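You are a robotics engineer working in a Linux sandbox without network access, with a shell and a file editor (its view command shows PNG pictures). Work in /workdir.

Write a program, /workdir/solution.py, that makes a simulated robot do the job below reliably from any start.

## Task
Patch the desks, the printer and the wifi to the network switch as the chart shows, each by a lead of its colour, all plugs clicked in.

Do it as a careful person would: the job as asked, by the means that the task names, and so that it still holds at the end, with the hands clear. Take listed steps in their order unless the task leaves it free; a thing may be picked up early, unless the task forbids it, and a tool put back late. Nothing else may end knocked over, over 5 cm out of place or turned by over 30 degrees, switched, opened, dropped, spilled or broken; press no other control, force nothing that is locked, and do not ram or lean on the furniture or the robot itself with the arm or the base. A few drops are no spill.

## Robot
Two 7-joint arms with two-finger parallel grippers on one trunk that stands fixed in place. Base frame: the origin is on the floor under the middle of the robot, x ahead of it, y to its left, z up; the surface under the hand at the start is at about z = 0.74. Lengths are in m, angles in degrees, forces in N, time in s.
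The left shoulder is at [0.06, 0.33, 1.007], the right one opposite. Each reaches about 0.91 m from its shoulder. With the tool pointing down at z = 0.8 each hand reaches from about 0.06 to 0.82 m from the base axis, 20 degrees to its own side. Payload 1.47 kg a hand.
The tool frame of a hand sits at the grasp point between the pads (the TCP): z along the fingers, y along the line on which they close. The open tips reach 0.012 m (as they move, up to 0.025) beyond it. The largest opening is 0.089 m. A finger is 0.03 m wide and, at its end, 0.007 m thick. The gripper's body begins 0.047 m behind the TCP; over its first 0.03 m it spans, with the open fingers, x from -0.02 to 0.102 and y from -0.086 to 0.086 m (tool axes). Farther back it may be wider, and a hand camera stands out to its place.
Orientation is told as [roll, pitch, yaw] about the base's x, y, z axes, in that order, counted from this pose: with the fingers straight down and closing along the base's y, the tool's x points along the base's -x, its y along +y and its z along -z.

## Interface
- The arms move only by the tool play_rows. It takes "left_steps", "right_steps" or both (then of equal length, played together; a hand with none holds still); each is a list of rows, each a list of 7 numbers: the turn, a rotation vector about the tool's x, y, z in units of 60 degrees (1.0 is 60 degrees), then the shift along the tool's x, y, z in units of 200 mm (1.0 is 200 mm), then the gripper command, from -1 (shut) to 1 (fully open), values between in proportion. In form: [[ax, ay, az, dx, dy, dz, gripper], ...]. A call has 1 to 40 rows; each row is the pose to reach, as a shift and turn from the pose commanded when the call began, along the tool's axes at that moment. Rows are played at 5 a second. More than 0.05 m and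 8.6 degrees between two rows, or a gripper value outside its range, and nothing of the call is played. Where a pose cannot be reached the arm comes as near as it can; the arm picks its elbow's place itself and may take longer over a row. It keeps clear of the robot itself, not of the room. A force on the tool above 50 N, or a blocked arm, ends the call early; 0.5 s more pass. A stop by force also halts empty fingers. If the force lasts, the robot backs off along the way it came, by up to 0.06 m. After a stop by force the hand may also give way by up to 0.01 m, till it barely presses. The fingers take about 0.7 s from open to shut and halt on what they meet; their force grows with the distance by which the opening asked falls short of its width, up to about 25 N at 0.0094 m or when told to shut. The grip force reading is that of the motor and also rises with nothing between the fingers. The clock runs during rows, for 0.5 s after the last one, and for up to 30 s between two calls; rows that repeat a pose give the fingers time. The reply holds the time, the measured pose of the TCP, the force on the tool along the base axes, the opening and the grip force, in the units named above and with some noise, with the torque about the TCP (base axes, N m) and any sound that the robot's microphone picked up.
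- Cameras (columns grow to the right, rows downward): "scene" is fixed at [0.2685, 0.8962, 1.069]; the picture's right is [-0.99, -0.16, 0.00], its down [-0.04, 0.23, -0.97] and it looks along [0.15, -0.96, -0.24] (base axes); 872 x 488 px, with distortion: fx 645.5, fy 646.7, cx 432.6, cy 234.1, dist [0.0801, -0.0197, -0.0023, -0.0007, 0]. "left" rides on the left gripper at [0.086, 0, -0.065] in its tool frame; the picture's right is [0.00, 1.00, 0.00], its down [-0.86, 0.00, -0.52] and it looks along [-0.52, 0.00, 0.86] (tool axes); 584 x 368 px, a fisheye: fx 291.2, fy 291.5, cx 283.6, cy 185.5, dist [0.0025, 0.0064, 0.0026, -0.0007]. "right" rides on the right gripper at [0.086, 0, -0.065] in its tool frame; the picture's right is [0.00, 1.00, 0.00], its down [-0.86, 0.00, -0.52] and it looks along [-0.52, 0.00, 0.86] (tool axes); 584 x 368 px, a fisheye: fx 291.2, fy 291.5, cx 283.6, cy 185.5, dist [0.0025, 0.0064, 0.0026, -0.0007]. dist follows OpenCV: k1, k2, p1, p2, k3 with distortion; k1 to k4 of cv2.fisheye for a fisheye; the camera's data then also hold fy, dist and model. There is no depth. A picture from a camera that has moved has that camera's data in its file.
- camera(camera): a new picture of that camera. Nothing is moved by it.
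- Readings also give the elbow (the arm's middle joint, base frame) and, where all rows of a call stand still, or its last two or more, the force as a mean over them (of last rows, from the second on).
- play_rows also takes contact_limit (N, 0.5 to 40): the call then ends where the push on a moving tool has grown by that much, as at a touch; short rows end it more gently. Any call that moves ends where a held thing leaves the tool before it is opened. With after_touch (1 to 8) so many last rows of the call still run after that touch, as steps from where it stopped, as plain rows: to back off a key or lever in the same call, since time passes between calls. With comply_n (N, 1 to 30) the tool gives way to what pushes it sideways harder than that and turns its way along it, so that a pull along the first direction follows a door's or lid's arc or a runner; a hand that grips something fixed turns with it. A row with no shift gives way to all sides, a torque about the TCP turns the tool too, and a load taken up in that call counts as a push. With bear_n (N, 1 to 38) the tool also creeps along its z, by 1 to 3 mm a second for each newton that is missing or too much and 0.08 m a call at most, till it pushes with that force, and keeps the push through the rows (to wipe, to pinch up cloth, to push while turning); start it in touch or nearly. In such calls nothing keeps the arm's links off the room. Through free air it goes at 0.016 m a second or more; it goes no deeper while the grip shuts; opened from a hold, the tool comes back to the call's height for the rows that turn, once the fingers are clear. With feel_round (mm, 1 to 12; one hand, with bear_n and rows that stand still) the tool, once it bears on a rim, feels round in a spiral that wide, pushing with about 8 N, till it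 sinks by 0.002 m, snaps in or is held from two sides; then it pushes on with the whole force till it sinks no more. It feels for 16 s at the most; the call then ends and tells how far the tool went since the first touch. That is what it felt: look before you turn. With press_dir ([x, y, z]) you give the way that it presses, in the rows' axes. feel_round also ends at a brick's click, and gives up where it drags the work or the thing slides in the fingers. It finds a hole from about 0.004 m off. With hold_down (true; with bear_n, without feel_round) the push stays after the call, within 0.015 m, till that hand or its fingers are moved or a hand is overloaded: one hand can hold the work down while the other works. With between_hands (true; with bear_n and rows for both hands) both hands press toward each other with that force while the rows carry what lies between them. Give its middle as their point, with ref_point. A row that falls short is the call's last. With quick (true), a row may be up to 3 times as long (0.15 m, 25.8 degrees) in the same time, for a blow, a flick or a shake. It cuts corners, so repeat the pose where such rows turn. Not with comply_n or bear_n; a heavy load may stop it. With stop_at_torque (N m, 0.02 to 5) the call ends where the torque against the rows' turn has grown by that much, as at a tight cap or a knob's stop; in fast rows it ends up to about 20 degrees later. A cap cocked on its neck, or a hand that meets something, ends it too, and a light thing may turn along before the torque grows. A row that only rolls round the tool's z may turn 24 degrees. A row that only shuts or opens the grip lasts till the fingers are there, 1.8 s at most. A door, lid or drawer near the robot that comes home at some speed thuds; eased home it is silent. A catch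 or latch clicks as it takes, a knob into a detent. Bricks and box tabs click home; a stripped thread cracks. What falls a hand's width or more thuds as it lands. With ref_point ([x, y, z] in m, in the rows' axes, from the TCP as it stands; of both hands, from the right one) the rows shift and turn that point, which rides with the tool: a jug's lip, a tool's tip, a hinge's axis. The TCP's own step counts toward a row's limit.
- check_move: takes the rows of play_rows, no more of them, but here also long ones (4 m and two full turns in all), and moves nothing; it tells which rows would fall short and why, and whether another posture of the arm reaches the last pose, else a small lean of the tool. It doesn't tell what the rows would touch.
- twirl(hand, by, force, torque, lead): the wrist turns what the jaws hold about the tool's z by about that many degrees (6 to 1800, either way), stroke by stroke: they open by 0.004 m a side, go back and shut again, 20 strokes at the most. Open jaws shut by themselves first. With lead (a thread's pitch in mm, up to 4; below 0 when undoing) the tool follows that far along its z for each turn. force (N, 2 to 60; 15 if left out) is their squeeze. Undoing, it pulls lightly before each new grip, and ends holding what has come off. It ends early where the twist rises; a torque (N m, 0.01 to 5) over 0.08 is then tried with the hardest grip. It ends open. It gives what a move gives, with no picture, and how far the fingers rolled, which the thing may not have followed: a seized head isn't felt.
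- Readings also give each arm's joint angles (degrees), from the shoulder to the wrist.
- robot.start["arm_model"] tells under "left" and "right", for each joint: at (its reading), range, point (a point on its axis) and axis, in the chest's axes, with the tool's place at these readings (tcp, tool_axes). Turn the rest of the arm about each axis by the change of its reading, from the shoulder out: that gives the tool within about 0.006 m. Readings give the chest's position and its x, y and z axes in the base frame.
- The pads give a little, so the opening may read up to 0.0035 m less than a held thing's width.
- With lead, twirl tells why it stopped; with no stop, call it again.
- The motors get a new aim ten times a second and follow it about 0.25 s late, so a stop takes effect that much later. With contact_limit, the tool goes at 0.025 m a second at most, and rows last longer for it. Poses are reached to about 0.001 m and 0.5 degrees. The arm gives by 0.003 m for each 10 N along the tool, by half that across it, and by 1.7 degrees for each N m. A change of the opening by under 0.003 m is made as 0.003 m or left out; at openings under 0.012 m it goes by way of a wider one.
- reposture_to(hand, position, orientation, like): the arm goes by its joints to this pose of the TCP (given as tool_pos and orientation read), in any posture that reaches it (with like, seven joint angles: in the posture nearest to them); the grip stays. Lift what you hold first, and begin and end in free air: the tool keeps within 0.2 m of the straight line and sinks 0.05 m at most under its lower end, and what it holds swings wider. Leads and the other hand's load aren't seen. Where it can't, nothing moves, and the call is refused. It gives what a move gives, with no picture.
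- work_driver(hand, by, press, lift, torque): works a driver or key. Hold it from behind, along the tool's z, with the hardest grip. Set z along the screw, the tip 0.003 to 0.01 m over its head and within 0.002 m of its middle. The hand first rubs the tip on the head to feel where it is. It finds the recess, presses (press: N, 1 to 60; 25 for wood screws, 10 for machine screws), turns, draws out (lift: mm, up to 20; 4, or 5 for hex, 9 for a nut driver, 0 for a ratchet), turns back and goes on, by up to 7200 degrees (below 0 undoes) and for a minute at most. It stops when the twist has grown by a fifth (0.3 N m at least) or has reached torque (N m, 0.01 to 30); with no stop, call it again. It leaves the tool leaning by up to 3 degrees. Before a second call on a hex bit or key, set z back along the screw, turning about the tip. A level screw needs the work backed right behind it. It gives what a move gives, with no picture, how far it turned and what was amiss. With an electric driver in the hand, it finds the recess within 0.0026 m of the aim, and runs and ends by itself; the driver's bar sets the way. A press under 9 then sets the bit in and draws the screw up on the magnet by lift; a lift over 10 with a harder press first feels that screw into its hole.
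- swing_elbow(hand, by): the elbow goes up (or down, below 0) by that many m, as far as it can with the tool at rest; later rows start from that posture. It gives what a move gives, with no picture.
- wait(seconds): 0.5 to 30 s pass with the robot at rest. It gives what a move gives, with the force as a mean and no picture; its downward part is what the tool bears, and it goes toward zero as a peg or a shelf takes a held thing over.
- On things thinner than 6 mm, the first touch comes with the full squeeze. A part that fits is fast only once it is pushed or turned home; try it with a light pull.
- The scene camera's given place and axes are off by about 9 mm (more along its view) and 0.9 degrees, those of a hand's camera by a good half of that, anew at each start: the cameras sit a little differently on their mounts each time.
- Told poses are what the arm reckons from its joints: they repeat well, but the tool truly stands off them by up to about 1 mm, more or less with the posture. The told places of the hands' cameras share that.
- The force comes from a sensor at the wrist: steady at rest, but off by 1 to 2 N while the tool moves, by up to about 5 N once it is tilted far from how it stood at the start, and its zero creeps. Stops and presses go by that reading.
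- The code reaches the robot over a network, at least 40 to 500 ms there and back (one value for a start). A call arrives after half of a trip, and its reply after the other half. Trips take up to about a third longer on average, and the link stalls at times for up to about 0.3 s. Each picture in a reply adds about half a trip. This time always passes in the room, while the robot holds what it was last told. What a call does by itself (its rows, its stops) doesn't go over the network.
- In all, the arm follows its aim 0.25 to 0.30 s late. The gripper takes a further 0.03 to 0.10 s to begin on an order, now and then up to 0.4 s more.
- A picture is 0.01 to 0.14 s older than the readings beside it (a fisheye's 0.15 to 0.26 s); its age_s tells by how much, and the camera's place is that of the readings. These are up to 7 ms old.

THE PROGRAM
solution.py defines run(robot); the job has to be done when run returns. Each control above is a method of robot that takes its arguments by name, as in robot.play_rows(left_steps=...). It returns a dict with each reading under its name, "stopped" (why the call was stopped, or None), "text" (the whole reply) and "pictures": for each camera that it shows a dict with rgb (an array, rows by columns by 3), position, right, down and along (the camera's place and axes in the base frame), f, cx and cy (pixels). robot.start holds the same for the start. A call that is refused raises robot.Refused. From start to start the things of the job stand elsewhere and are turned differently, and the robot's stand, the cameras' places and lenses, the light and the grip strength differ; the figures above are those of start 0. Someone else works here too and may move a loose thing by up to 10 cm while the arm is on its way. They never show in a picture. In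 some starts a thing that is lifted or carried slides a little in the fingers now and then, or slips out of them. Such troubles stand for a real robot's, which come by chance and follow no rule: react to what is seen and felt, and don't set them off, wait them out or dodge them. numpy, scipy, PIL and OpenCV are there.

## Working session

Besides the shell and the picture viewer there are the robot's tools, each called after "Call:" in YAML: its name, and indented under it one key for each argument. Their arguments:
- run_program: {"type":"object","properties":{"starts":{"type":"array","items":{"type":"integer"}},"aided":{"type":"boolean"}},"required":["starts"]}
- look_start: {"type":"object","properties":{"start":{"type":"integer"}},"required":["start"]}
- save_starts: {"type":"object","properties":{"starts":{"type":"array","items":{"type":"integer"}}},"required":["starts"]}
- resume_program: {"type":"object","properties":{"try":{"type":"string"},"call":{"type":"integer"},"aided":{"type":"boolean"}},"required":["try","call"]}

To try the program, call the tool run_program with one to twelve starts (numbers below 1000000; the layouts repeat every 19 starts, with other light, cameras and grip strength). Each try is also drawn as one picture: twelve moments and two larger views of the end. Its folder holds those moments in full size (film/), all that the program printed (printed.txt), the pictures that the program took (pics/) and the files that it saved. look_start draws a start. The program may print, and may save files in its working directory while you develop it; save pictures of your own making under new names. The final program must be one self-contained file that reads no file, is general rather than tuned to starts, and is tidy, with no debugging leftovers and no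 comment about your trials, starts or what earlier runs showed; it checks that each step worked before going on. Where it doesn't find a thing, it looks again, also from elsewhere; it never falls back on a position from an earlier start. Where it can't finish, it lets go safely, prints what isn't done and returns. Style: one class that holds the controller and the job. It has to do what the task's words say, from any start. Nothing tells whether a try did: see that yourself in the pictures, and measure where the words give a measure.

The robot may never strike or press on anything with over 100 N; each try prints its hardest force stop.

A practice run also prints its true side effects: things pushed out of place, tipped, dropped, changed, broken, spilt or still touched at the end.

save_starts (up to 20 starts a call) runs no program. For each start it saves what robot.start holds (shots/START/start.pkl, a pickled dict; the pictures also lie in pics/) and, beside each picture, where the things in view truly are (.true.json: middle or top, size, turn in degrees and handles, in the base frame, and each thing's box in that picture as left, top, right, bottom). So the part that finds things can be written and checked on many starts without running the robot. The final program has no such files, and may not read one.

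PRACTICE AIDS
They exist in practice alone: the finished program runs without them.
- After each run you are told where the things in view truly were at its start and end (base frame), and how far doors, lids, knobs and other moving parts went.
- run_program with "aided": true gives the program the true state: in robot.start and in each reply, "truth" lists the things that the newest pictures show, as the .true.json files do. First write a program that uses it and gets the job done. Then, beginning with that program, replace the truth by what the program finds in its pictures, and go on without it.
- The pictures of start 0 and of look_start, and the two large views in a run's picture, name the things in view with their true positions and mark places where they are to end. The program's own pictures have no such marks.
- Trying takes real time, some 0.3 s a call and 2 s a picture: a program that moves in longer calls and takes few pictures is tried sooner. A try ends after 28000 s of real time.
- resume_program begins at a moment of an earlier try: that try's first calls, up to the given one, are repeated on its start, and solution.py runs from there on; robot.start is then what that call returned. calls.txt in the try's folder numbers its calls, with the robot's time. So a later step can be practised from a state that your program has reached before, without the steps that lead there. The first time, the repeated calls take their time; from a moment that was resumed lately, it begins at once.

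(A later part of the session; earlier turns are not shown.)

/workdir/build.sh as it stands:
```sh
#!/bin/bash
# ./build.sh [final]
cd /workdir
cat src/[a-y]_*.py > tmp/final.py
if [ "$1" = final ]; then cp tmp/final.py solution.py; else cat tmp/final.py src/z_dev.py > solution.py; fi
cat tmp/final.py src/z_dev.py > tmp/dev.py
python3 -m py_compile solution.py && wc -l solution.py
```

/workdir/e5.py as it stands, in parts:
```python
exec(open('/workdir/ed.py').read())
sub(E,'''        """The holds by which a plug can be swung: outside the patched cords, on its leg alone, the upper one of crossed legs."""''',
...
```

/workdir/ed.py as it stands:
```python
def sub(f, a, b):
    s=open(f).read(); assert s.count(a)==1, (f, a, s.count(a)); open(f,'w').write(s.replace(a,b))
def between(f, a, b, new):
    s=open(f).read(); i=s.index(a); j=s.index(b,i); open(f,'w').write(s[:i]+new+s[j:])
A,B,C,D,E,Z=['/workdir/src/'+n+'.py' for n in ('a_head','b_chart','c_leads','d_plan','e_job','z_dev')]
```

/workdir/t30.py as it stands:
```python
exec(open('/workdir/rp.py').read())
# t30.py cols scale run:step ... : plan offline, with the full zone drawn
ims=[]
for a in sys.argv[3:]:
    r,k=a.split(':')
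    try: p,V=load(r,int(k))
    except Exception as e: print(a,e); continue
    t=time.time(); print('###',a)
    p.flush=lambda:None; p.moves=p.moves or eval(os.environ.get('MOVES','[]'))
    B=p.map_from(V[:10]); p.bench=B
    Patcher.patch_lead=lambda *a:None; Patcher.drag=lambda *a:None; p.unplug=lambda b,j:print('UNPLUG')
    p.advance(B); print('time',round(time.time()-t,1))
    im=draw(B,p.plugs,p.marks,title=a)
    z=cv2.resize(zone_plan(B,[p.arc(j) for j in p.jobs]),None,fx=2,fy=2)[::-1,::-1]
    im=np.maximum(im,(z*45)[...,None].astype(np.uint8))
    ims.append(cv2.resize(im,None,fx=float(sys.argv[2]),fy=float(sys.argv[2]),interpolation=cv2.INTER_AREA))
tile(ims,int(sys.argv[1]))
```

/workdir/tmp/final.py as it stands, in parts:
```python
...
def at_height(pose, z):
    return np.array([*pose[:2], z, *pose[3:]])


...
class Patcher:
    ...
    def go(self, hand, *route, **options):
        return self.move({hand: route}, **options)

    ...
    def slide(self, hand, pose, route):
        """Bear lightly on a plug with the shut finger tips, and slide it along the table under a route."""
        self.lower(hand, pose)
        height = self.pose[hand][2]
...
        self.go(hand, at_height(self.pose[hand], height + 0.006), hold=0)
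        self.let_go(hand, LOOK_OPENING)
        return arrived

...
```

```bash
cd /workdir && grep -A9 DRAG runs/036_start183/out.txt | cut -c1-150; grep -E "== step|lead red|PATCH|< insert" runs/036_start183/out.txt | cut -c1-170; echo "/workdir/runs/030_start105 6" > resume.txt
```

```text
  DRAG SLIDEr red {hold={hand=right pose=[0.3476 -0.0633 0.7763 0.0 0.0 22.5] opening=0.0000 core=0.0000 index=-1 cost=2.2683} route=([0.3476 -0.0633 
      #18 t=1147.4 l n=6 cl=None p=[0.3605, 0.4194, 1.0601] o=[0.0, 0.0, 59.6] F=[-0.1, -1.1, -0.4] w=0.0136 J=[-13, -32, -2, 131, -1, 81, -136] ez=1.
      #18 t=1147.4 r n=6 cl=None p=[0.3483, -0.0639, 0.8995] o=[-0.1, 0.1, 22.4] F=[-0.5, -0.6, -0.1] w=0.0 J=[27, -10, 15, 139, 3, 51, -162] ez=1.30
      #19 t=1149.6 r n=4 cl=None p=[0.3467, -0.0626, 0.8462] o=[-0.1, 0.1, 22.6] F=[-0.6, -0.4, 0.0] w=0.0 J=[27, -4, 16, 143, 1, 41, -161] ez=1.30
      #20 t=1154.8 r n=20 cl=3 p=[0.3476, -0.0638, 0.7763] o=[-0.1, 0.1, 22.9] F=[-0.2, -0.4, 0.1] w=0.0 J=[27, 8, 15, 145, -4, 28, -157] ez=1.29 stop
      #21 t=1155.6 r n=1 cl=None p=[0.3475, -0.0638, 0.7773] o=[-0.1, 0.1, 22.9] F=[-0.2, -0.8, -0.1] w=0.0 J=[27, 7, 15, 145, -4, 28, -157] ez=1.29
      #22 t=1157.7 r n=7 cl=None p=[0.3476, -0.0636, 0.7761] o=[-0.1, 0.0, 22.9] F=[-2.7, -2.9, 7.6] w=0.0 J=[27, 8, 15, 145, -4, 28, -157] ez=1.29
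      #23 t=1161.9 r n=18 cl=None p=[0.3572, -0.1037, 0.7761] o=[0.2, -0.1, 10.6] F=[-1.1, 2.1, 5.4] w=0.0 J=[24, 5, 13, 149, -2, 26, -152] ez=1.29
      #24 t=1162.7 r n=1 cl=None p=[0.3555, -0.1054, 0.7796] o=[-0.1, 0.2, 10.5] F=[-0.6, -0.3, 0.4] w=0.0 J=[24, 4, 13, 149, -2, 27, -152] ez=1.30
      #25 t=1163.8 r n=1 cl=None p=[0.3556, -0.1053, 0.7796] o=[-0.1, 0.2, 10.5] F=[-0.6, -0.1, 0.4] w=0.014 J=[24, 4, 13, 149, -2, 27, -152] ez=1.30
== step 0 call 0 t=1124.0 real=0 cpu=0 seated=10
  lead red cost=-3.00 pickup=None job=False sure=True l:[0.3563 -0.0422 0.7464 0.0 3.6 29.2]/0.71 r:[0.3473 -0.0624 0.7458 0.0 -1.1 22.5]/0.68
== step 1 call 26 t=1167.5 real=81 cpu=7 seated=10
  lead red cost=-2.68 pickup=0.32 job=False sure=True l:[0.3564 -0.0416 0.7458 0.0 -0.6 28.4]/0.75 r:[0.3573 -0.0998 0.7459 0.0 -0.6 8.6]/0.78
  PATCH red {'panel': 7, 'switch': 5} {grasps=({hand=right flip=0 pose=[0.3489 -0.1011 0.7694 0.0 0.0 8.6] opening=0.0280 back=0.0085 pitch=0 cost=0.0081}, {hand=left fli
  < insert True
  < insert True
== step 2 call 100 t=1285.6 real=295 cpu=16 seated=12
```

Call:
resume_program:
  try: "030_start105"
  call: 1088

```text
start 105: the program ran to its end; ended at 2180 s after 220 calls; force stops 0; side effects: none; picture: runs/037_start105/film.png
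truly, at the start (base frame, m): blue patch lead middle [0.419, 0.067, 0.743]; blue plug middle [0.541, 0.105, 0.746], turned -81.0 degrees; blue plug middle [0.546, 0.066, 0.746], turned -82.0 degrees; blue patch lead middle [0.407, -0.217, 0.743]; blue plug middle [0.499, -0.13, 0.746], turned -55.0 degrees; blue plug middle [0.522, -0.163, 0.746], turned -55.0 degrees; blue patch lead middle [0.528, 0.296, 0.758]; blue plug middle [0.621, 0.379, 0.748], turned -138.0 degrees; blue plug middle [0.643, 0.346, 0.747], turned -71.0 degrees; green patch lead middle [0.452, -0.074, 0.743]; green plug middle [0.577, -0.048, 0.746], turned -87.0 degrees; green plug middle [0.579, -0.088, 0.746], turned -87.0 degrees; green patch lead middle [0.432, 0.143, 0.743]; green plug middle [0.553, 0.181, 0.746], turned -81.0 degrees; green plug middle [0.559, 0.142, 0.746], turned -81.0 degrees; green patch lead middle [0.537, -0.258, 0.743]
truly, at the end (base frame, m): blue patch lead middle [0.55, 0.12, 0.765]; blue plug middle [0.638, 0.283, 0.78], turned -88.0 degrees; blue plug middle [0.638, -0.042, 0.78], turned -91.0 degrees; blue patch lead middle [0.55, 0.064, 0.768]; blue plug middle [0.638, 0.227, 0.78], turned -89.0 degrees; blue plug middle [0.638, -0.098, 0.78], turned -91.0 degrees; blue patch lead middle [0.441, -0.272, 0.745]; blue plug middle [0.461, -0.147, 0.746], turned 169.0 degrees; blue plug middle [0.544, -0.197, 0.747], turned 127.0 degrees; green patch lead middle [0.551, 0.008, 0.761]; green plug middle [0.638, 0.171, 0.78], turned -89.0 degrees; green plug middle [0.638, -0.154, 0.78], turned -91.0 degrees; green patch lead middle [0.526, 0.092, 0.761]; green plug middle [0.638, 0.199, 0.78], turned -90.0 degrees; green plug middle [0.638, -0.014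, 0.78], turned -90.0 degrees; green patch lead middle [0.524, 0.036, 0.766]
END steps=6 seated=14 t=2179.9 real=399 cpu=37
```

```bash
cd /workdir; grep -E "== step|lead |PATCH|DRAG|< take|< insert|stopped" runs/037_start105/out.txt | sed -E 's/route=.*\) cost/cost/' | cut -c1-200; python3 -c "
import cv2,glob,numpy as np
ims=[cv2.resize(cv2.imread(f),None,fx=0.6,fy=0.6,interpolation=cv2.INTER_AREA) for f in sorted(glob.glob('runs/037_start105/map*.png'))]
ims+= [ims[0]*0]*2
cv2.imwrite('tmp/a.png',np.vstack([np.hstack(ims[i:i+3]) for i in (0,3,6)]))"
```

```text
== step 0 call 0 t=1838.0 real=0 cpu=2 seated=14
  lead blue cost=-3.30 pickup=None job=False sure=True l:[0.4625 -0.1900 0.7471 0.0 1.2 160.5]/0.55 r:[0.4685 -0.1835 0.7476 0.0 -1.4 139.0]/0.65
  DRAG swingl blue {hold={hand=right pose=[0.5657 -0.2749 0.7740 0.0 0.0 -43.5] opening=0.0140 core=0.0080 index=19 cost=3.3796} cost=16.3605} PRED ([0.3707 -0.1834 0.7471 0.0 1.2 170.5], [0.4170 -0.1
  < take 0.0040
      #25 t=1879.2 r n=17 cl=3 p=[0.4884, -0.2494, 0.7688] o=[0.2, -0.1, -33.7] F=[0.3, -1.4, 1.9] w=0.004 J=[14, 15, -3, 136, 2, 29, -137] ez=1.28 stopped in row 17 (right hand): the force on the too
== step 1 call 30 t=1887.0 real=53 cpu=6 seated=14
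  lead blue cost=-3.30 pickup=None job=False sure=True l:[0.3833 -0.1693 0.7458 0.0 -0.8 146.1]/0.67 r:[0.4226 -0.1332 0.7459 0.0 1.1 127.8]/0.64
  DRAG swingr blue {hold={hand=left pose=[0.4471 -0.1649 0.7667 0.0 0.0 126.3] opening=0.0200 core=0.0080 index=3 cost=0.4561} cost=11.3233} PRED ([0.4511 -0.1142 0.7459 0.0 1.1 118.8], [0.3833 -0.169
  < take 0.0043
== step 2 call 60 t=1936.2 real=99 cpu=12 seated=14
  lead blue cost=-2.60 pickup=None job=False sure=True l:[0.3957 -0.1616 0.7457 0.0 0.6 145.9]/0.75 r:[0.4517 -0.1131 0.7458 0.0 -0.9 118.6]/0.72
  DRAG draw blue {hold={hand=right pose=[0.5384 -0.2806 0.7644 0.0 0.0 -45.4] opening=0.0200 core=0.0080 index=7 cost=0.3801} cost=10.7539} PRED ([0.4111 -0.1807 0.7457 0.0 0.6 133.4], [0.4662 -0.1492
      #82 t=1969.6 r n=3 cl=3 p=[0.5382, -0.2803, 0.765] o=[-0.1, 0.1, -45.6] F=[0.3, -0.7, 1.1] w=0.0205 J=[18, 22, -12, 126, 8, 33, -134] ez=1.26 stopped in row 3 (right hand): the force on the tool
  < take 0.0043
== step 3 call 92 t=1985.3 real=148 cpu=18 seated=14
  lead blue cost=-2.60 pickup=None job=False sure=True l:[0.4092 -0.1834 0.7458 0.0 0.6 134.6]/0.76 r:[0.4566 -0.1514 0.7461 0.0 -1.2 108.7]/0.76
  DRAG swingl blue {hold={hand=left pose=[0.4373 -0.2119 0.7657 0.0 0.0 136.1] opening=0.0200 core=0.0080 index=3 cost=0.4770} cost=5.9798} PRED ([0.3553 -0.0246 0.7458 0.0 0.6 124.6], [0.4189 0.0018 
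  < take 0.0040
== step 4 call 123 t=2040.9 real=206 cpu=24 seated=14
  lead blue cost=-2.35 pickup=3.21 job=False sure=True l:[0.3562 -0.0253 0.7458 0.0 1.5 124.5]/0.78 r:[0.4253 -0.0031 0.7458 0.0 1.2 92.0]/0.74
  PATCH blue {'panel': 1, 'switch': 0} {grasps=({hand=right flip=-180 pose=[0.4256 -0.0116 0.7693 0.0 0.0 -88.0] opening=0.0280 back=0.0085 pitch=0 cost=0.5449}, {hand=left flip=0 pose=[0.3610 -0.0323
  < take 0.0143
      #167 t=2106.5 r n=16 cl=3 p=[0.5855, -0.0741, 0.8008] o=[0.1, 0.1, -112.8] F=[-0.7, -0.7, 2.3] w=0.0143 J=[15, 34, 12, 100, -9, 47, -35] ez=1.22 stopped in row 7 (right hand): the force on the t
== step 5 call 172 t=2112.9 real=309 cpu=31 seated=14
  lead blue cost=-6.26 pickup=None job=False sure=True l:[0.4595 -0.0646 0.7464 0.0 3.5 118.6]/0.74 r:[0.5866 -0.0654 0.7840 0.0 -2.2 64.2]/0.75
  DRAG draw blue {hold={hand=right pose=[0.5130 -0.2444 0.7658 0.0 0.0 -88.3] opening=0.0140 core=0.0080 index=6 cost=0.4301} cost=4.4469} PRED ([0.4443 -0.1433 0.7464 0.0 3.5 86.6], [0.5138 -0.1804 0
  < take 0.0043
== step 6 call 202 t=2162.3 real=381 cpu=35 seated=14
```

View /workdir/tmp/a.png

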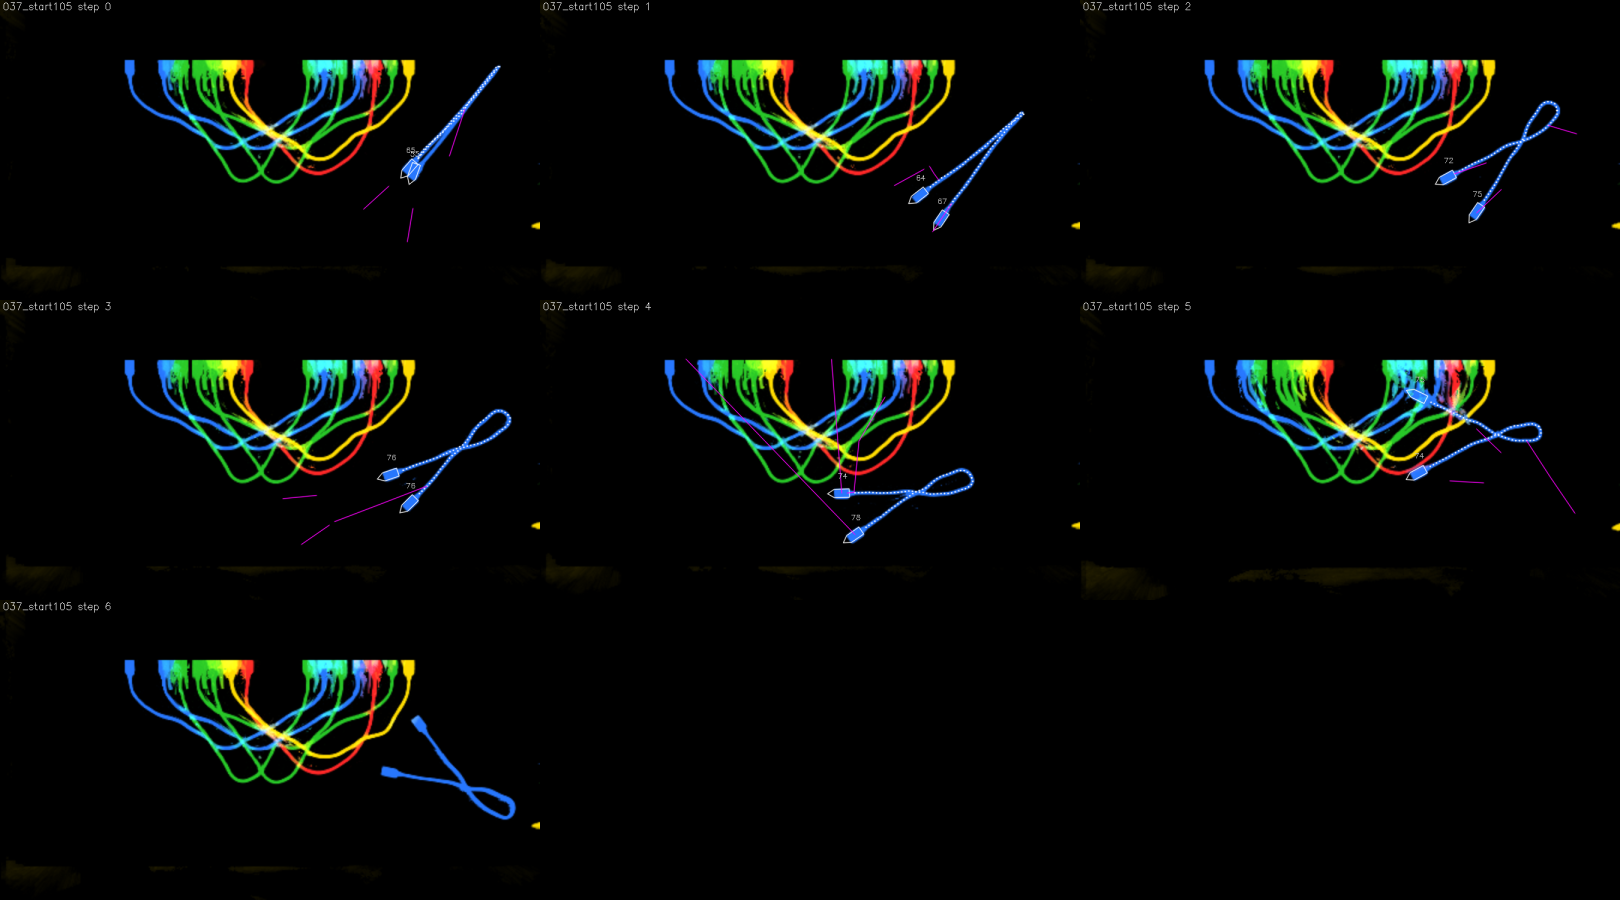

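```bash
cd /workdir && sed -n '/PATCH/,/== step 5/p' runs/037_start105/out.txt | cut -c1-330
```

```text
  PATCH blue {'panel': 1, 'switch': 0} {grasps=({hand=right flip=-180 pose=[0.4256 -0.0116 0.7693 0.0 0.0 -88.0] opening=0.0280 back=0.0085 pitch=0 cost=0.5449}, {hand=left flip=0 pose=[0.3610 -0.0323 0.7693 0.0 0.0 124.5] opening=0.0280 back=0.0085 pitch=0 cost=0.3301}) swing=([0.4271 -0.0235 0.8200 0.0 0.0 -88.0], [0.5122 -0.0
  > pick B {hand=right flip=-180 pose=[0.4256 -0.0116 0.7693 0.0 0.0 -88.0] opening=0.0280 back=0.0085 pitch=0 cost=0.5449} {colour=0 pose=[0.4253 -0.0031 0.7458 0.0 1.2 92.0] score=0.7445}
      #142 t=2065.3 l n=11 cl=None p=[0.3604, 0.4187, 1.0603] o=[0.1, -0.2, 59.9] F=[-0.5, -0.2, 0.6] w=0.0143 J=[-16, -33, 0, 131, 0, 81, -136] ez=1.28
      #142 t=2065.3 r n=11 cl=None p=[0.4252, -0.0103, 0.9002] o=[-0.3, 0.1, -88.1] F=[0.6, -1.1, 0.5] w=0.0276 J=[18, 8, 24, 120, -4, 53, -48] ez=1.29
      #143 t=2066.7 r n=4 cl=None p=[0.4253, -0.0132, 0.8443] o=[-0.2, 0.0, -87.9] F=[0.1, -1.5, 0.4] w=0.0276 J=[19, 13, 23, 123, -7, 45, -46] ez=1.28
      #145 t=2067.8 r n=1 cl=None p=[0.4263, -0.0113, 0.83] o=[0.1, -0.1, -89.3] F=[0.3, -1.3, 0.2] w=0.0276 J=[20, 15, 22, 124, -9, 43, -43] ez=1.28
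  > take right [0.4258 -0.0119 0.7695 0.0 0.0 -89.2] 
      #146 t=2072.0 r n=18 cl=3 p=[0.4254, -0.0118, 0.7685] o=[0.1, -0.1, -89.2] F=[0.0, -1.3, 0.4] w=0.0276 J=[21, 23, 20, 125, -14, 34, -40] ez=1.26
      #147 t=2073.0 r n=1 cl=None p=[0.4256, -0.0118, 0.7687] o=[0.1, -0.1, -89.2] F=[0.2, -1.2, 1.0] w=0.0143 J=[21, 23, 20, 125, -14, 34, -40] ez=1.26
  < take 0.0143
  < pick True
      #148 t=2075.9 r n=3 cl=4 p=[0.4276, -0.0235, 0.8205] o=[0.2, 0.0, -87.8] F=[0.2, -0.9, -0.1] w=0.0143 J=[18, 15, 22, 126, -9, 40, -46] ez=1.28
      #149 t=2079.9 r n=5 cl=4 p=[0.5117, -0.0327, 0.8197] o=[-0.2, 0.0, -100.7] F=[0.1, -1.1, 0.1] w=0.0143 J=[17, 25, 17, 110, -10, 46, -39] ez=1.25
      #150 t=2084.0 r n=5 cl=4 p=[0.586, -0.0754, 0.8202] o=[-20.0, 0.1, -112.8] F=[0.6, -1.2, 0.4] w=0.0143 J=[8, 44, 17, 79, 2, 72, -46] ez=1.18
      #151 t=2087.3 l n=13 cl=None p=[0.3621, -0.0319, 0.9004] o=[0.2, 0.0, 124.7] F=[-0.1, 0.4, 0.6] w=0.0143 J=[-17, 13, 70, 122, -15, 54, 6] ez=1.29
      #153 t=2089.2 l n=5 cl=None p=[0.2868, 0.0755, 0.9043] o=[-0.1, 0.1, 124.4] F=[-0.1, 0.5, 0.8] w=0.0143 J=[-5, -32, 51, 147, 29, 58, -31] ez=1.27
      #155 t=2091.3 l n=6 cl=None p=[0.4195, 0.0132, 0.9053] o=[0.1, -0.2, 124.6] F=[-0.1, 0.4, 0.7] w=0.0143 J=[-24, 15, 68, 120, -17, 56, -2] ez=1.28
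      #157 t=2092.9 l n=4 cl=None p=[0.3713, 0.0824, 0.9043] o=[-0.1, 0.0, 124.6] F=[-0.3, 0.3, 0.9] w=0.0143 J=[-26, -19, 62, 137, 21, 54, -33] ez=1.29
  < find_partner (B, {colour=0 pose=[0.4493 -0.0608 0.7467 0.0 4.6 122.4] score=0.8441})
      #159 t=2096.3 l n=2 cl=None p=[0.3715, 0.0823, 0.9006] o=[-0.1, 0.0, 124.6] F=[0.0, 0.3, 0.2] w=0.0143 J=[-26, -19, 62, 137, 20, 54, -33] ez=1.29
  > lay_aside B ({hand=right flip=-180 pose=[0.4256 -0.0116 0.7693 0.0 0.0 -88.0] opening=0.0280 back=0.0085 pitch=0 cost=0.5449 ahead=0.0084 below=0.0227 rests=[0.5858 -0.0752 0.8200 0.0 0.0 -113.0 0.6 -0.1 0.8 0.0 0.0 -109.9 0.5 -0.1 0.8 0.0 0.0 -106.8 0.5 -0.0 0.8 0.0 0.0 -103.7 0.5 -0.0 0.8 0.0 0.0 -100.5]}) 
      #160 t=2097.3 l n=1 cl=None p=[0.3715, 0.0823, 0.9006] o=[-0.1, 0.0, 124.6] F=[-0.1, 0.3, 0.4] w=0.0205 J=[-26, -19, 62, 137, 20, 54, -33] ez=1.29
      #161 t=2098.1 l n=1 cl=4 p=[0.3715, 0.0823, 0.9006] o=[-0.1, 0.0, 124.6] F=[0.0, 0.4, 0.3] w=0.0205 J=[-26, -19, 62, 137, 20, 54, -33] ez=1.29
      #162 t=2098.9 l n=1 cl=None p=[0.3715, 0.0823, 0.9006] o=[-0.1, 0.0, 124.6] F=[-0.1, 0.2, 0.3] w=0.0205 J=[-26, -19, 62, 137, 20, 54, -33] ez=1.29
      #163 t=2101.6 l n=10 cl=None p=[0.3601, 0.4202, 1.0594] o=[-0.1, -0.1, 59.8] F=[-0.3, 0.4, 0.2] w=0.0205 J=[-18, -33, 1, 132, 1, 81, -138] ez=1.28
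      #164 t=2102.4 r n=1 cl=4 p=[0.5861, -0.0751, 0.8203] o=[-20.0, 0.1, -112.7] F=[0.3, -1.2, 0.4] w=0.0143 J=[8, 44, 17, 79, 2, 72, -46] ez=1.18
      #165 t=2103.6 r n=3 cl=4 p=[0.5857, -0.0755, 0.8201] o=[-0.1, -0.2, -113.4] F=[0.0, -1.2, 0.0] w=0.0143 J=[15, 32, 12, 99, -9, 50, -35] ez=1.23
      #166 t=2104.5 r n=1 cl=4 p=[0.5858, -0.0746, 0.8197] o=[0.2, 0.2, -112.8] F=[0.4, -1.0, -0.1] w=0.0143 J=[15, 32, 12, 99, -9, 50, -36] ez=1.23
  > put_down right 
      #167 t=2106.5 r n=16 cl=3 p=[0.5855, -0.0741, 0.8008] o=[0.1, 0.1, -112.8] F=[-0.7, -0.7, 2.3] w=0.0143 J=[15, 34, 12, 100, -9, 47, -35] ez=1.22 stopped in row 7 (right hand): the force on the tool changed by as much as was asked; the commanded pose now lies on the row's line, as far along as t
      #168 t=2107.4 r n=1 cl=None p=[0.5853, -0.0747, 0.8019] o=[0.1, 0.2, -112.8] F=[-0.7, -0.7, 1.4] w=0.0143 J=[15, 34, 12, 100, -9, 47, -35] ez=1.22
      #169 t=2108.4 r n=1 cl=None p=[0.5851, -0.0746, 0.8023] o=[0.1, 0.2, -112.8] F=[-1.6, -0.7, 1.2] w=0.0245 J=[15, 34, 12, 100, -9, 48, -35] ez=1.22
      #170 t=2109.8 r n=1 cl=4 p=[0.5858, -0.0745, 0.8194] o=[0.2, 0.2, -112.8] F=[0.3, -1.2, 0.3] w=0.0245 J=[15, 32, 13, 99, -9, 50, -36] ez=1.23
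      #171 t=2110.8 r n=1 cl=None p=[0.5857, -0.0746, 0.8193] o=[0.1, 0.2, -112.8] F=[0.3, -1.0, 0.3] w=0.0542 J=[15, 32, 13, 99, -9, 50, -36] ez=1.23
      #172 t=2112.9 r n=2 cl=4 p=[0.586, -0.0746, 0.8555] o=[0.1, 0.2, -112.8] F=[0.4, -1.1, 0.2] w=0.0542 J=[15, 29, 13, 98, -8, 54, -36] ez=1.24
  < put_down None
  < lay_aside None
== step 5 call 172 t=2112.9 real=309 cpu=31 seated=14
```

```bash
cd /workdir && cat > tmp/e.py <<'EOF'
exec(open('/workdir/ed.py').read())
sub(E, '''        height = self.pose[hand][2]
        arrived = (height < pose[2] + 0.005 and self.go(hand, self.pose[hand], hold=6, bear_n=6)
                   and self.go(hand, *(at_height(stop, self.pose[hand][2]) for stop in route), step=0.003, bear_n=6))
        self.go(hand, at_height(self.pose[hand], height + 0.006), hold=0)
''', '''        if self.pose[hand][2] < pose[2] + 0.004:
            self.go(hand, self.pose[hand], hold=6, bear_n=6)
        height = self.pose[hand][2]
        on_plug = abs(height - pose[2]) < 0.004
        arrived = on_plug and self.go(hand, *(at_height(stop, height) for stop in route), step=0.003, bear_n=6)
        self.go(hand, at_height(self.pose[hand], max(height, pose[2]) + 0.006), hold=0)
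''')
EOF
python3 tmp/e.py && ./build.sh && echo "/workdir/tmp/res_033_183_12 1" > resume.txt
```

```text
2020 solution.py
```

Call:
resume_program:
  try: "033_start183"
  call: 671

```text
start 183: the program ran to its end; ended at 1184 s after 42 calls; force stops 0; side effects: net red lead8 is still touched; picture: runs/038_start183/film.png
truly, at the start (base frame, m): blue patch lead middle [0.334, 0.085, 0.743]; blue plug middle [0.457, 0.114, 0.746], turned -85.0 degrees; blue plug middle [0.46, 0.075, 0.746], turned -86.0 degrees; blue patch lead middle [0.366, -0.17, 0.744]; blue plug middle [0.49, -0.145, 0.746], turned -84.0 degrees; blue plug middle [0.493, -0.183, 0.746], turned -89.0 degrees; blue patch lead middle [0.454, 0.291, 0.746]; blue plug middle [0.546, 0.374, 0.746], turned -50.0 degrees; blue plug middle [0.571, 0.343, 0.746], turned -50.0 degrees; green patch lead middle [0.346, -0.072, 0.746]; green plug middle [0.466, -0.044, 0.75], turned 108.0 degrees; green plug middle [0.471, -0.073, 0.746], turned 88.0 degrees; green patch lead middle [0.337, 0.173, 0.743]; green plug middle [0.463, 0.194, 0.746], turned -89.0 degrees; green plug middle [0.463, 0.154, 0.746], turned -90.0 degrees; green patch lead middle [0.362, -0.231, 0.743]
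truly, at the end (base frame, m): blue patch lead middle [0.45, 0.119, 0.764]; blue plug middle [0.538, 0.282, 0.78], turned -88.0 degrees; blue plug middle [0.538, -0.042, 0.78], turned -91.0 degrees; blue patch lead middle [0.449, 0.062, 0.76]; blue plug middle [0.538, 0.227, 0.779], turned -88.0 degrees; blue plug middle [0.538, -0.098, 0.78], turned -91.0 degrees; blue patch lead middle [0.454, 0.291, 0.746]; blue plug middle [0.546, 0.374, 0.746], turned -50.0 degrees; blue plug middle [0.571, 0.343, 0.746], turned -50.0 degrees; green patch lead middle [0.424, 0.093, 0.763]; green plug middle [0.538, 0.199, 0.78], turned -90.0 degrees; green plug middle [0.537, -0.014, 0.78], turned -91.0 degrees; green patch lead middle [0.449, 0.009, 0.763]; green plug middle [0.538, 0.171, 0.78], turned -88.0 degrees; green plug middle [0.538, -0.154, 0.78], turned -92.0 degrees; green patch lead middle [0.425, 0.036, 0.762]
END steps=1 seated=10 t=1183.3 real=119 cpu=11
```

```bash
cd /workdir; grep -A9 DRAG runs/038_start183/out.txt | cut -c1-130; python3 t30.py 1 0.6 038_183:1 | grep -E "lead red|PATCH|DRAG" | cut -c1-170; ./build.sh final && python3 lint.py; cp -r src old/src_039; wc -l solution.py; sed -n 1,272p solution.py
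```

```text
  DRAG SLIDEr red {hold={hand=right pose=[0.3475 -0.0631 0.7765 0.0 0.0 22.8] opening=0.0000 core=0.0000 index=-1 cost=2.2685} rou
      #18 t=1148.4 l n=6 cl=None p=[0.3609, 0.4192, 1.0594] o=[0.1, 0.0, 59.9] F=[0.3, -0.9, -0.1] w=0.0136 J=[-13, -32, -2, 131, 
      #18 t=1148.4 r n=6 cl=None p=[0.348, -0.0635, 0.9] o=[0.2, -0.3, 22.7] F=[-0.8, -0.2, 0.1] w=0.0 J=[28, -10, 15, 139, 4, 50,
      #19 t=1149.8 r n=4 cl=None p=[0.3469, -0.0629, 0.8468] o=[-0.2, 0.3, 22.8] F=[-0.3, -0.3, 0.2] w=0.0 J=[27, -4, 16, 143, 1, 
      #20 t=1155.3 r n=20 cl=3 p=[0.3474, -0.0624, 0.7768] o=[0.2, -0.2, 22.8] F=[-0.3, -0.4, -0.1] w=0.0 J=[27, 7, 15, 145, -4, 2
      #21 t=1157.3 r n=7 cl=None p=[0.3477, -0.0623, 0.7762] o=[0.1, -0.1, 22.8] F=[-2.8, -2.3, 7.6] w=0.0 J=[27, 8, 15, 145, -4, 
      #22 t=1161.6 r n=18 cl=None p=[0.3578, -0.1051, 0.7762] o=[0.4, -0.2, 11.1] F=[-0.8, 0.9, 6.4] w=0.0 J=[24, 4, 12, 149, -2, 
      #23 t=1162.4 r n=1 cl=None p=[0.3566, -0.107, 0.779] o=[0.2, 0.0, 11.0] F=[-0.2, -0.4, -0.2] w=0.0 J=[24, 4, 12, 150, -1, 27
      #24 t=1163.5 r n=1 cl=None p=[0.3567, -0.1068, 0.7791] o=[0.2, -0.1, 11.0] F=[-0.4, -0.3, 0.1] w=0.014 J=[24, 4, 12, 150, -1
      #25 t=1167.2 r n=4 cl=4 p=[0.357, -0.1067, 0.8558] o=[0.2, -0.1, 11.1] F=[-0.4, 0.0, 0.0] w=0.014 J=[24, -9, 12, 146, 3, 42,
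  lead red cost=-2.70 pickup=0.3 job=False sure=True l:[0.3568 -0.0415 0.7457 0.0 0.4 29.1]/0.75 r:[0.3573 -0.0972 0.7460 0.0 1.2 9.0]/0.78
  PATCH red {'panel': 7, 'switch': 5} {grasps=({hand=right flip=0 pose=[0.3489 -0.0985 0.7695 0.0 0.0 9.0] opening=0.0280 back=0.0085 pitch=0 cost=0.0069}, {hand=left fli
1886 solution.py
unused def __init__
attrs never read {None}
1886 lines; {100: 220, 110: 96, 120: 0, 130: 0, 140: 0}
1886 solution.py
"""Patch the panel to the network switch as the chart shows.

The hand cameras are calibrated on the two rows of ports, and the chart is read.
Then the bench is mapped before every step, the leads are traced, and the topmost
one is lifted by both plugs, one in each hand. Each plug is pushed into its port
until it clicks. A lead that is covered, woven with another or out of reach is
first drawn back by its bend, or has one of its plugs swung round.
"""
import contextlib
import functools
import itertools
from types import SimpleNamespace

import cv2
import numpy as np
from scipy.ndimage import gaussian_filter1d, map_coordinates
from scipy.optimize import least_squares, linear_sum_assignment
from scipy.spatial.transform import Rotation

HANDS = ("left", "right")
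SIDE = {"left": 1, "right": -1}
OTHER = {"left": "right", "right": "left"}
BOX_OF = {"left": "panel", "right": "switch"}
COLOURS = ("blue", "green", "yellow", "red")
UP = np.array([0.0, 0.0, 1.0])
AHEAD, _, HIGHER = np.eye(6)[:3]        # shifts of a pose

# The equipment. Lengths are in m, angles in degrees, forces in N.
TABLE_Z = 0.74
PORTS = 8
PORT_PITCH = 0.028
PORT_HEIGHT = 0.040                     # above the table
BOX_SIZE = (0.085, 0.25, 0.075)         # depth, width, height
TABLE_DEPTH = 0.35                      # from the front edge to the boxes
TABLE_END = 0.43                        # from the boxes' middle to the left
RACK = np.array([[-0.30, -0.70, 0.0], [-0.02, -0.45, 0.255]])   # corners, from the boxes' middle
BODY = np.array([0.025, 0.014, 0.012])  # a plug's coloured body: length, width, height
FLAT_WIDTH = 0.0134                     # the jaws read less than this on a plug that stands on edge
NOSE_TIP = 0.027                        # ahead of the body's middle
BOOT_END = 0.022                        # behind it
SEATED_DEPTH = 0.0125                   # of the nose's tip in a port
CATCH_DEPTH = 0.0075                    # where the catch begins to resist
CORD_LENGTH = 0.42
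CORD_STEP = 0.006                       # between the points of a traced cord

# The robot.
SHOULDERS = {hand: np.array([0.06, SIDE[hand] * 0.33, 1.007]) for hand in HANDS}
REACH = 0.625                           # of the wrist from the shoulder, the elbow still well bent
FOLDED = 0.17                           # the same with the elbow near its stop
FAR_TILT = 8                            # of a hand, back toward the robot, for a port beyond that
FULL_OPENING = 0.089
LOOK_OPENING = 0.014                    # the fingers hide least when nearly shut
TIP_LENGTH = 0.0245                     # from the TCP to the nearly shut finger tips
CAMERA_IN_TOOL = np.array([0.086, 0.0, -0.065])
ELBOW_UP = [0.0, 0.0, 0.0, 110.0, 0.0, 90.0, -130.0]     # joint angles
WRIST = 0.247                           # behind the TCP
WRIST_CRANK = 0.076                     # from the tool's axis toward the shoulder
SPREAD = 0.155                          # between the two plugs as the second is taken
LEAN = 20                               # of the first hand, away from the second
SWING_Z = 0.82
CARRY_Z = 0.855
TRAVEL_Z = 0.90
HANGING_Z = 0.97                        # a lead held by both plugs is off the table
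PARKING_Z = 1.06                        # over the file rack
GRIP_HEIGHT = TIP_LENGTH - 0.001        # over a plug's middle: the fingers pass over cords and seated plugs

# The left camera's places, from the boxes' middle, and its hand's pitches for mapping the bench.
SURVEY = ((-0.07, 0.35, 13), (-0.20, 0.25, -6), (-0.13, 0.13, 20), (-0.34, 0.13, 6), (-0.29, 0.31, 10))

# A plug's aim at a port: its nose's depth, left and up, and its roll and pitch.
INWARD = np.array([1.0, 0, 0, 0, 0])
SAG = np.array([0, 0, -0.43, 0, 170])   # of the arm under a push, for each m that it lags
SEARCH = np.array([(0, left * 0.002, up * 0.0025, roll * 5, pitch * 6) for left, up, roll, pitch in (
    (0, 0, 0, 0), (0, 1, 0, 0), (0, 0, 0, 1), (0, 0, 0, -1), (0, -1, 0, 0), (0, 2, 0, 0), (1, 0, 0, 0), (-1, 0, 0, 0),
    (0, -2, 0, 0), (0, 0, 1, 0), (0, 0, -1, 0), (0, 0, 0, 2), (0, 0, 0, -2), (0, 3, 0, 0),
    (1, 1, 0, 0), (-1, 1, 0, 0), (1, -1, 0, 0), (-1, -1, 0, 0))])


# ---------------------------------------------------------------- geometry

def tool_axes(roll=0.0, pitch=0.0, yaw=0.0):
    """The tool's axes, as columns, for an orientation as the robot tells it."""
    turn = Rotation.from_euler("xyz", [roll, pitch, yaw], degrees=True)
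    return turn.as_matrix() @ np.diag([-1.0, 1.0, -1.0])


def wrap(angle):
    return (angle + 180) % 360 - 180


def direction(heading):
    """The level unit vector of a heading."""
    return np.array([np.cos(np.radians(heading)), np.sin(np.radians(heading)), 0 * heading])


def heading_of(vector):
    return np.degrees(np.arctan2(vector[1], vector[0]))


def turned(pose, centre, angle):
    """A pose turned about the vertical through a centre."""
    offset = Rotation.from_euler("z", angle, degrees=True).apply([*(pose[:2] - centre[:2]), 0])
    return np.array([*(centre[:2] + offset[:2]), *pose[2:5], pose[5] + angle])


def at_height(pose, z):
    return np.array([*pose[:2], z, *pose[3:]])


def lattice(*axes):
    """All combinations of the values along each axis, one to a row."""
    return np.stack(np.meshgrid(*axes, indexing="ij"), -1).reshape(-1, len(axes))


def port_place(box, port, right=0.0, down=0.0):
    """A point on a box's face, counted from the middle of one of its ports."""
    across, down = np.broadcast_arrays((port - (PORTS - 1) / 2) * PORT_PITCH + right, down)
    return box[:3] - across[..., None] * direction(box[3] + 90) - down[..., None] * UP


def inside_box(box, points, margin=0.0):
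    """Whether points lie in a box, given by the middle of its ports and its heading."""
    offset = points - box[:3]
    depth, across = offset @ direction(box[3]), offset @ direction(box[3] + 90)
    return ((depth > -margin) & (depth < BOX_SIZE[0] + margin)
            & (np.abs(across) < BOX_SIZE[1] / 2 + margin)
            & (offset[..., 2] < BOX_SIZE[2] - PORT_HEIGHT + margin))


# ---------------------------------------------------------------- cameras

def camera_pose(centre, pitch, yaw):
    """The tool pose that puts the hand's camera at a place."""
    return np.array([*(centre - tool_axes(0, pitch, yaw) @ CAMERA_IN_TOOL), 0, pitch, yaw])


def make_view(picture, mount):
    """A hand camera's picture, its place corrected by the mount's shift and turn."""
    left, _, right = np.linalg.svd(np.array([picture[k] for k in ("right", "down", "along")]).T)
    view = SimpleNamespace(
        rgb=np.asarray(picture["rgb"], np.float32), told_axes=left @ right,
        told_centre=np.array(picture["position"], float), dist=np.array(picture["dist"]),
        focal=np.array([picture["f"], picture["fy"]]),
        middle=np.array([picture["cx"], picture["cy"]]))
    return remount(view, mount)


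def remount(view, mount):
    view.centre = view.told_centre + view.told_axes @ mount[:3]
    view.axes = view.told_axes @ Rotation.from_rotvec(mount[3:]).as_matrix()
    return view


def project(view, points):
    """The fisheye pixels of points in the base frame."""
    local = (points - view.centre) @ view.axes
    radius = np.hypot(local[..., 0], local[..., 1])
    angle = np.arctan2(radius, local[..., 2])
    bent = angle * np.polyval([*view.dist[::-1], 1.0], angle * angle)
    return local[..., :2] * (bent / np.maximum(radius, 1e-9))[..., None] * view.focal + view.middle


def lookup(image, pixels):
    """An image's values at any array of (column, row) places; zero outside it."""
    flat = pixels.reshape(-1, 2).astype(np.float32)
    padded = np.pad(flat, ((0, -len(flat) % 1024), (0, 0))).reshape(-1, 1024, 2)
    values = cv2.remap(image, padded, None, cv2.INTER_LINEAR)
    return values.reshape(-1, *image.shape[2:])[:len(flat)].reshape(pixels.shape[:-1] + image.shape[2:])


def brightness(view, points):
    """The picture's red and green at points; blue would drown the switch's print."""
    return lookup(view.rgb, project(view, points))[..., :2].mean(-1)


# ---------------------------------------------------------------- ports

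def port_template(kind, cell, blur):
    """A port: dark on the white panel, a bright frame on the dark switch."""
    fine = 8
    across, up = (np.abs(np.arange(-n * fine - fine // 2, n * fine + fine // 2) + 0.5) * cell / fine
                  for n in (round(0.011 / cell), round(0.009 / cell)))
    outside = np.maximum(across[None] - 0.007, up[:, None] - 0.005)
    if kind == "panel":
        shades = np.where(outside < 0, 0.0, 1.0)
    else:
        shades = np.select([outside < -0.0003, outside < 0.0005], [0.25, 1.0], 0.0)
    shades = cv2.resize(shades.astype(np.float32), None, fx=1 / fine, fy=1 / fine,
                        interpolation=cv2.INTER_AREA)
    return cv2.GaussianBlur(shades, (0, 0), blur / cell)


def find_box(view, kind):
    """Search a picture for a row of ports; give the match and the box's rough place."""
    cell, level = 0.001, TABLE_Z + PORT_HEIGHT
    ys, zs = view.centre[1] + 0.4 - cell * np.arange(800), level + 0.02 - cell * np.arange(40)
    grid_y, grid_z = np.meshgrid(ys, zs)
    step = round(PORT_PITCH / cell)
    best = (-1.0, None)
    for x in np.arange(view.centre[0] + 0.12, view.centre[0] + 0.5, 0.008):
        face = brightness(view, np.stack([np.full_like(grid_y, x), grid_y, grid_z], -1))
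        template = port_template(kind, cell, np.hypot(x - view.centre[0], view.centre[2] - level) / view.focal[0])
        match = cv2.dilate(cv2.matchTemplate(face, template, cv2.TM_CCOEFF_NORMED), np.ones((5, 3), np.uint8))
        width = match.shape[1] - (PORTS - 1) * step
        comb = sum(match[:, k * step:k * step + width] for k in range(PORTS)) / PORTS
        row, column = np.unravel_index(comb.argmax(), comb.shape)
        if comb[row, column] > best[0]:
            y = ys[column + template.shape[1] // 2] - (PORTS - 1) / 2 * PORT_PITCH
            ray = np.array([x, y, zs[row + template.shape[0] // 2]]) - view.centre
            best = (comb[row, column], np.append(view.centre + ray * (level - view.centre[2]) / ray[2], 0.0))
    return best


def measure_ports(view, box, kind, search):
    """The pixels of the ports that a picture shows well, near where they are expected."""
    cell = 0.0004
    right, down = (cell * np.arange(-n, n + 1) for n in (round((h + search) / cell) for h in (0.011, 0.009)))
    found = []
    for port in range(PORTS):
        place = port_place(box, port)
        pixel, sight = project(view, place), place - view.centre
        distance = np.linalg.norm(sight)
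        if np.any(np.abs(pixel - view.middle) > view.middle - 20) or sight @ direction(box[3]) < 0.45 * distance:
            continue
        face = brightness(view, port_place(box, port, right[None], down[:, None]))
        match = cv2.matchTemplate(face, port_template(kind, cell, distance / view.focal[0]), cv2.TM_CCOEFF_NORMED)
        row, column = np.unravel_index(match.argmax(), match.shape)
        if match[row, column] < (0.9 if kind == "panel" else 0.6) \
                or not (0 < row < match.shape[0] - 1 and 0 < column < match.shape[1] - 1):
            continue
        shift = []
        for line, k in ((match[row], column), (match[:, column], row)):
            before, peak, after = line[k - 1:k + 2]
            vertex = k + 0.5 * (before - after) / min(before - 2 * peak + after, -1e-9)
            shift.append(cell * (vertex - (len(line) - 1) / 2))
        found.append((port, project(view, port_place(box, port, *shift))))
    return found


def calibrate(views, boxes, mounts):
    """Fit the boxes' places and the cameras' mounts to the ports in the views.

    Gives the boxes, the mounts and how many ports of each box agree with the fit.
    """
    def unpack(values):
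        return dict(zip(boxes, values[:8].reshape(2, 4))), dict(zip(HANDS, values[8:].reshape(2, 6)))

    def misses(values):
        placed, mounted = unpack(values)
        return [project(remount(view, mounted[view.hand]), port_place(placed[kind], ports)) - pixels
                for view, kind, ports, pixels in seen]

    def residuals(values):
        miss = np.concatenate([np.zeros((0, 2)), *misses(values)]).ravel()
        return np.concatenate([
            miss / (1 + (miss / (search * 250)) ** 2) ** 0.25,
            (values[8:].reshape(2, 6) / np.repeat([0.004, 0.007], 3)).ravel(),
            (values[[2, 6]] - TABLE_Z - PORT_HEIGHT) / 0.0001, values[[3, 7]] / 0.3])

    values = np.concatenate([*boxes.values(), *mounts.values()])
    for search in (0.012, 0.008, 0.004):
        placed, mounted = unpack(values)
        seen = []
        for view, kind in itertools.product(views, boxes):
            found = measure_ports(remount(view, mounted[view.hand]), placed[kind], kind, search)
            if len(found) >= 3:
                seen.append((view, kind, *map(np.array, zip(*found))))
        values = least_squares(residuals, values, x_scale="jac").x
    agreed = dict.fromkeys(boxes, 0)
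    for (_, kind, _, _), miss in zip(seen, misses(values)):
        agreed[kind] += int(np.sum(np.linalg.norm(miss, axis=1) < 2.0))
    return (*unpack(values), agreed)
```

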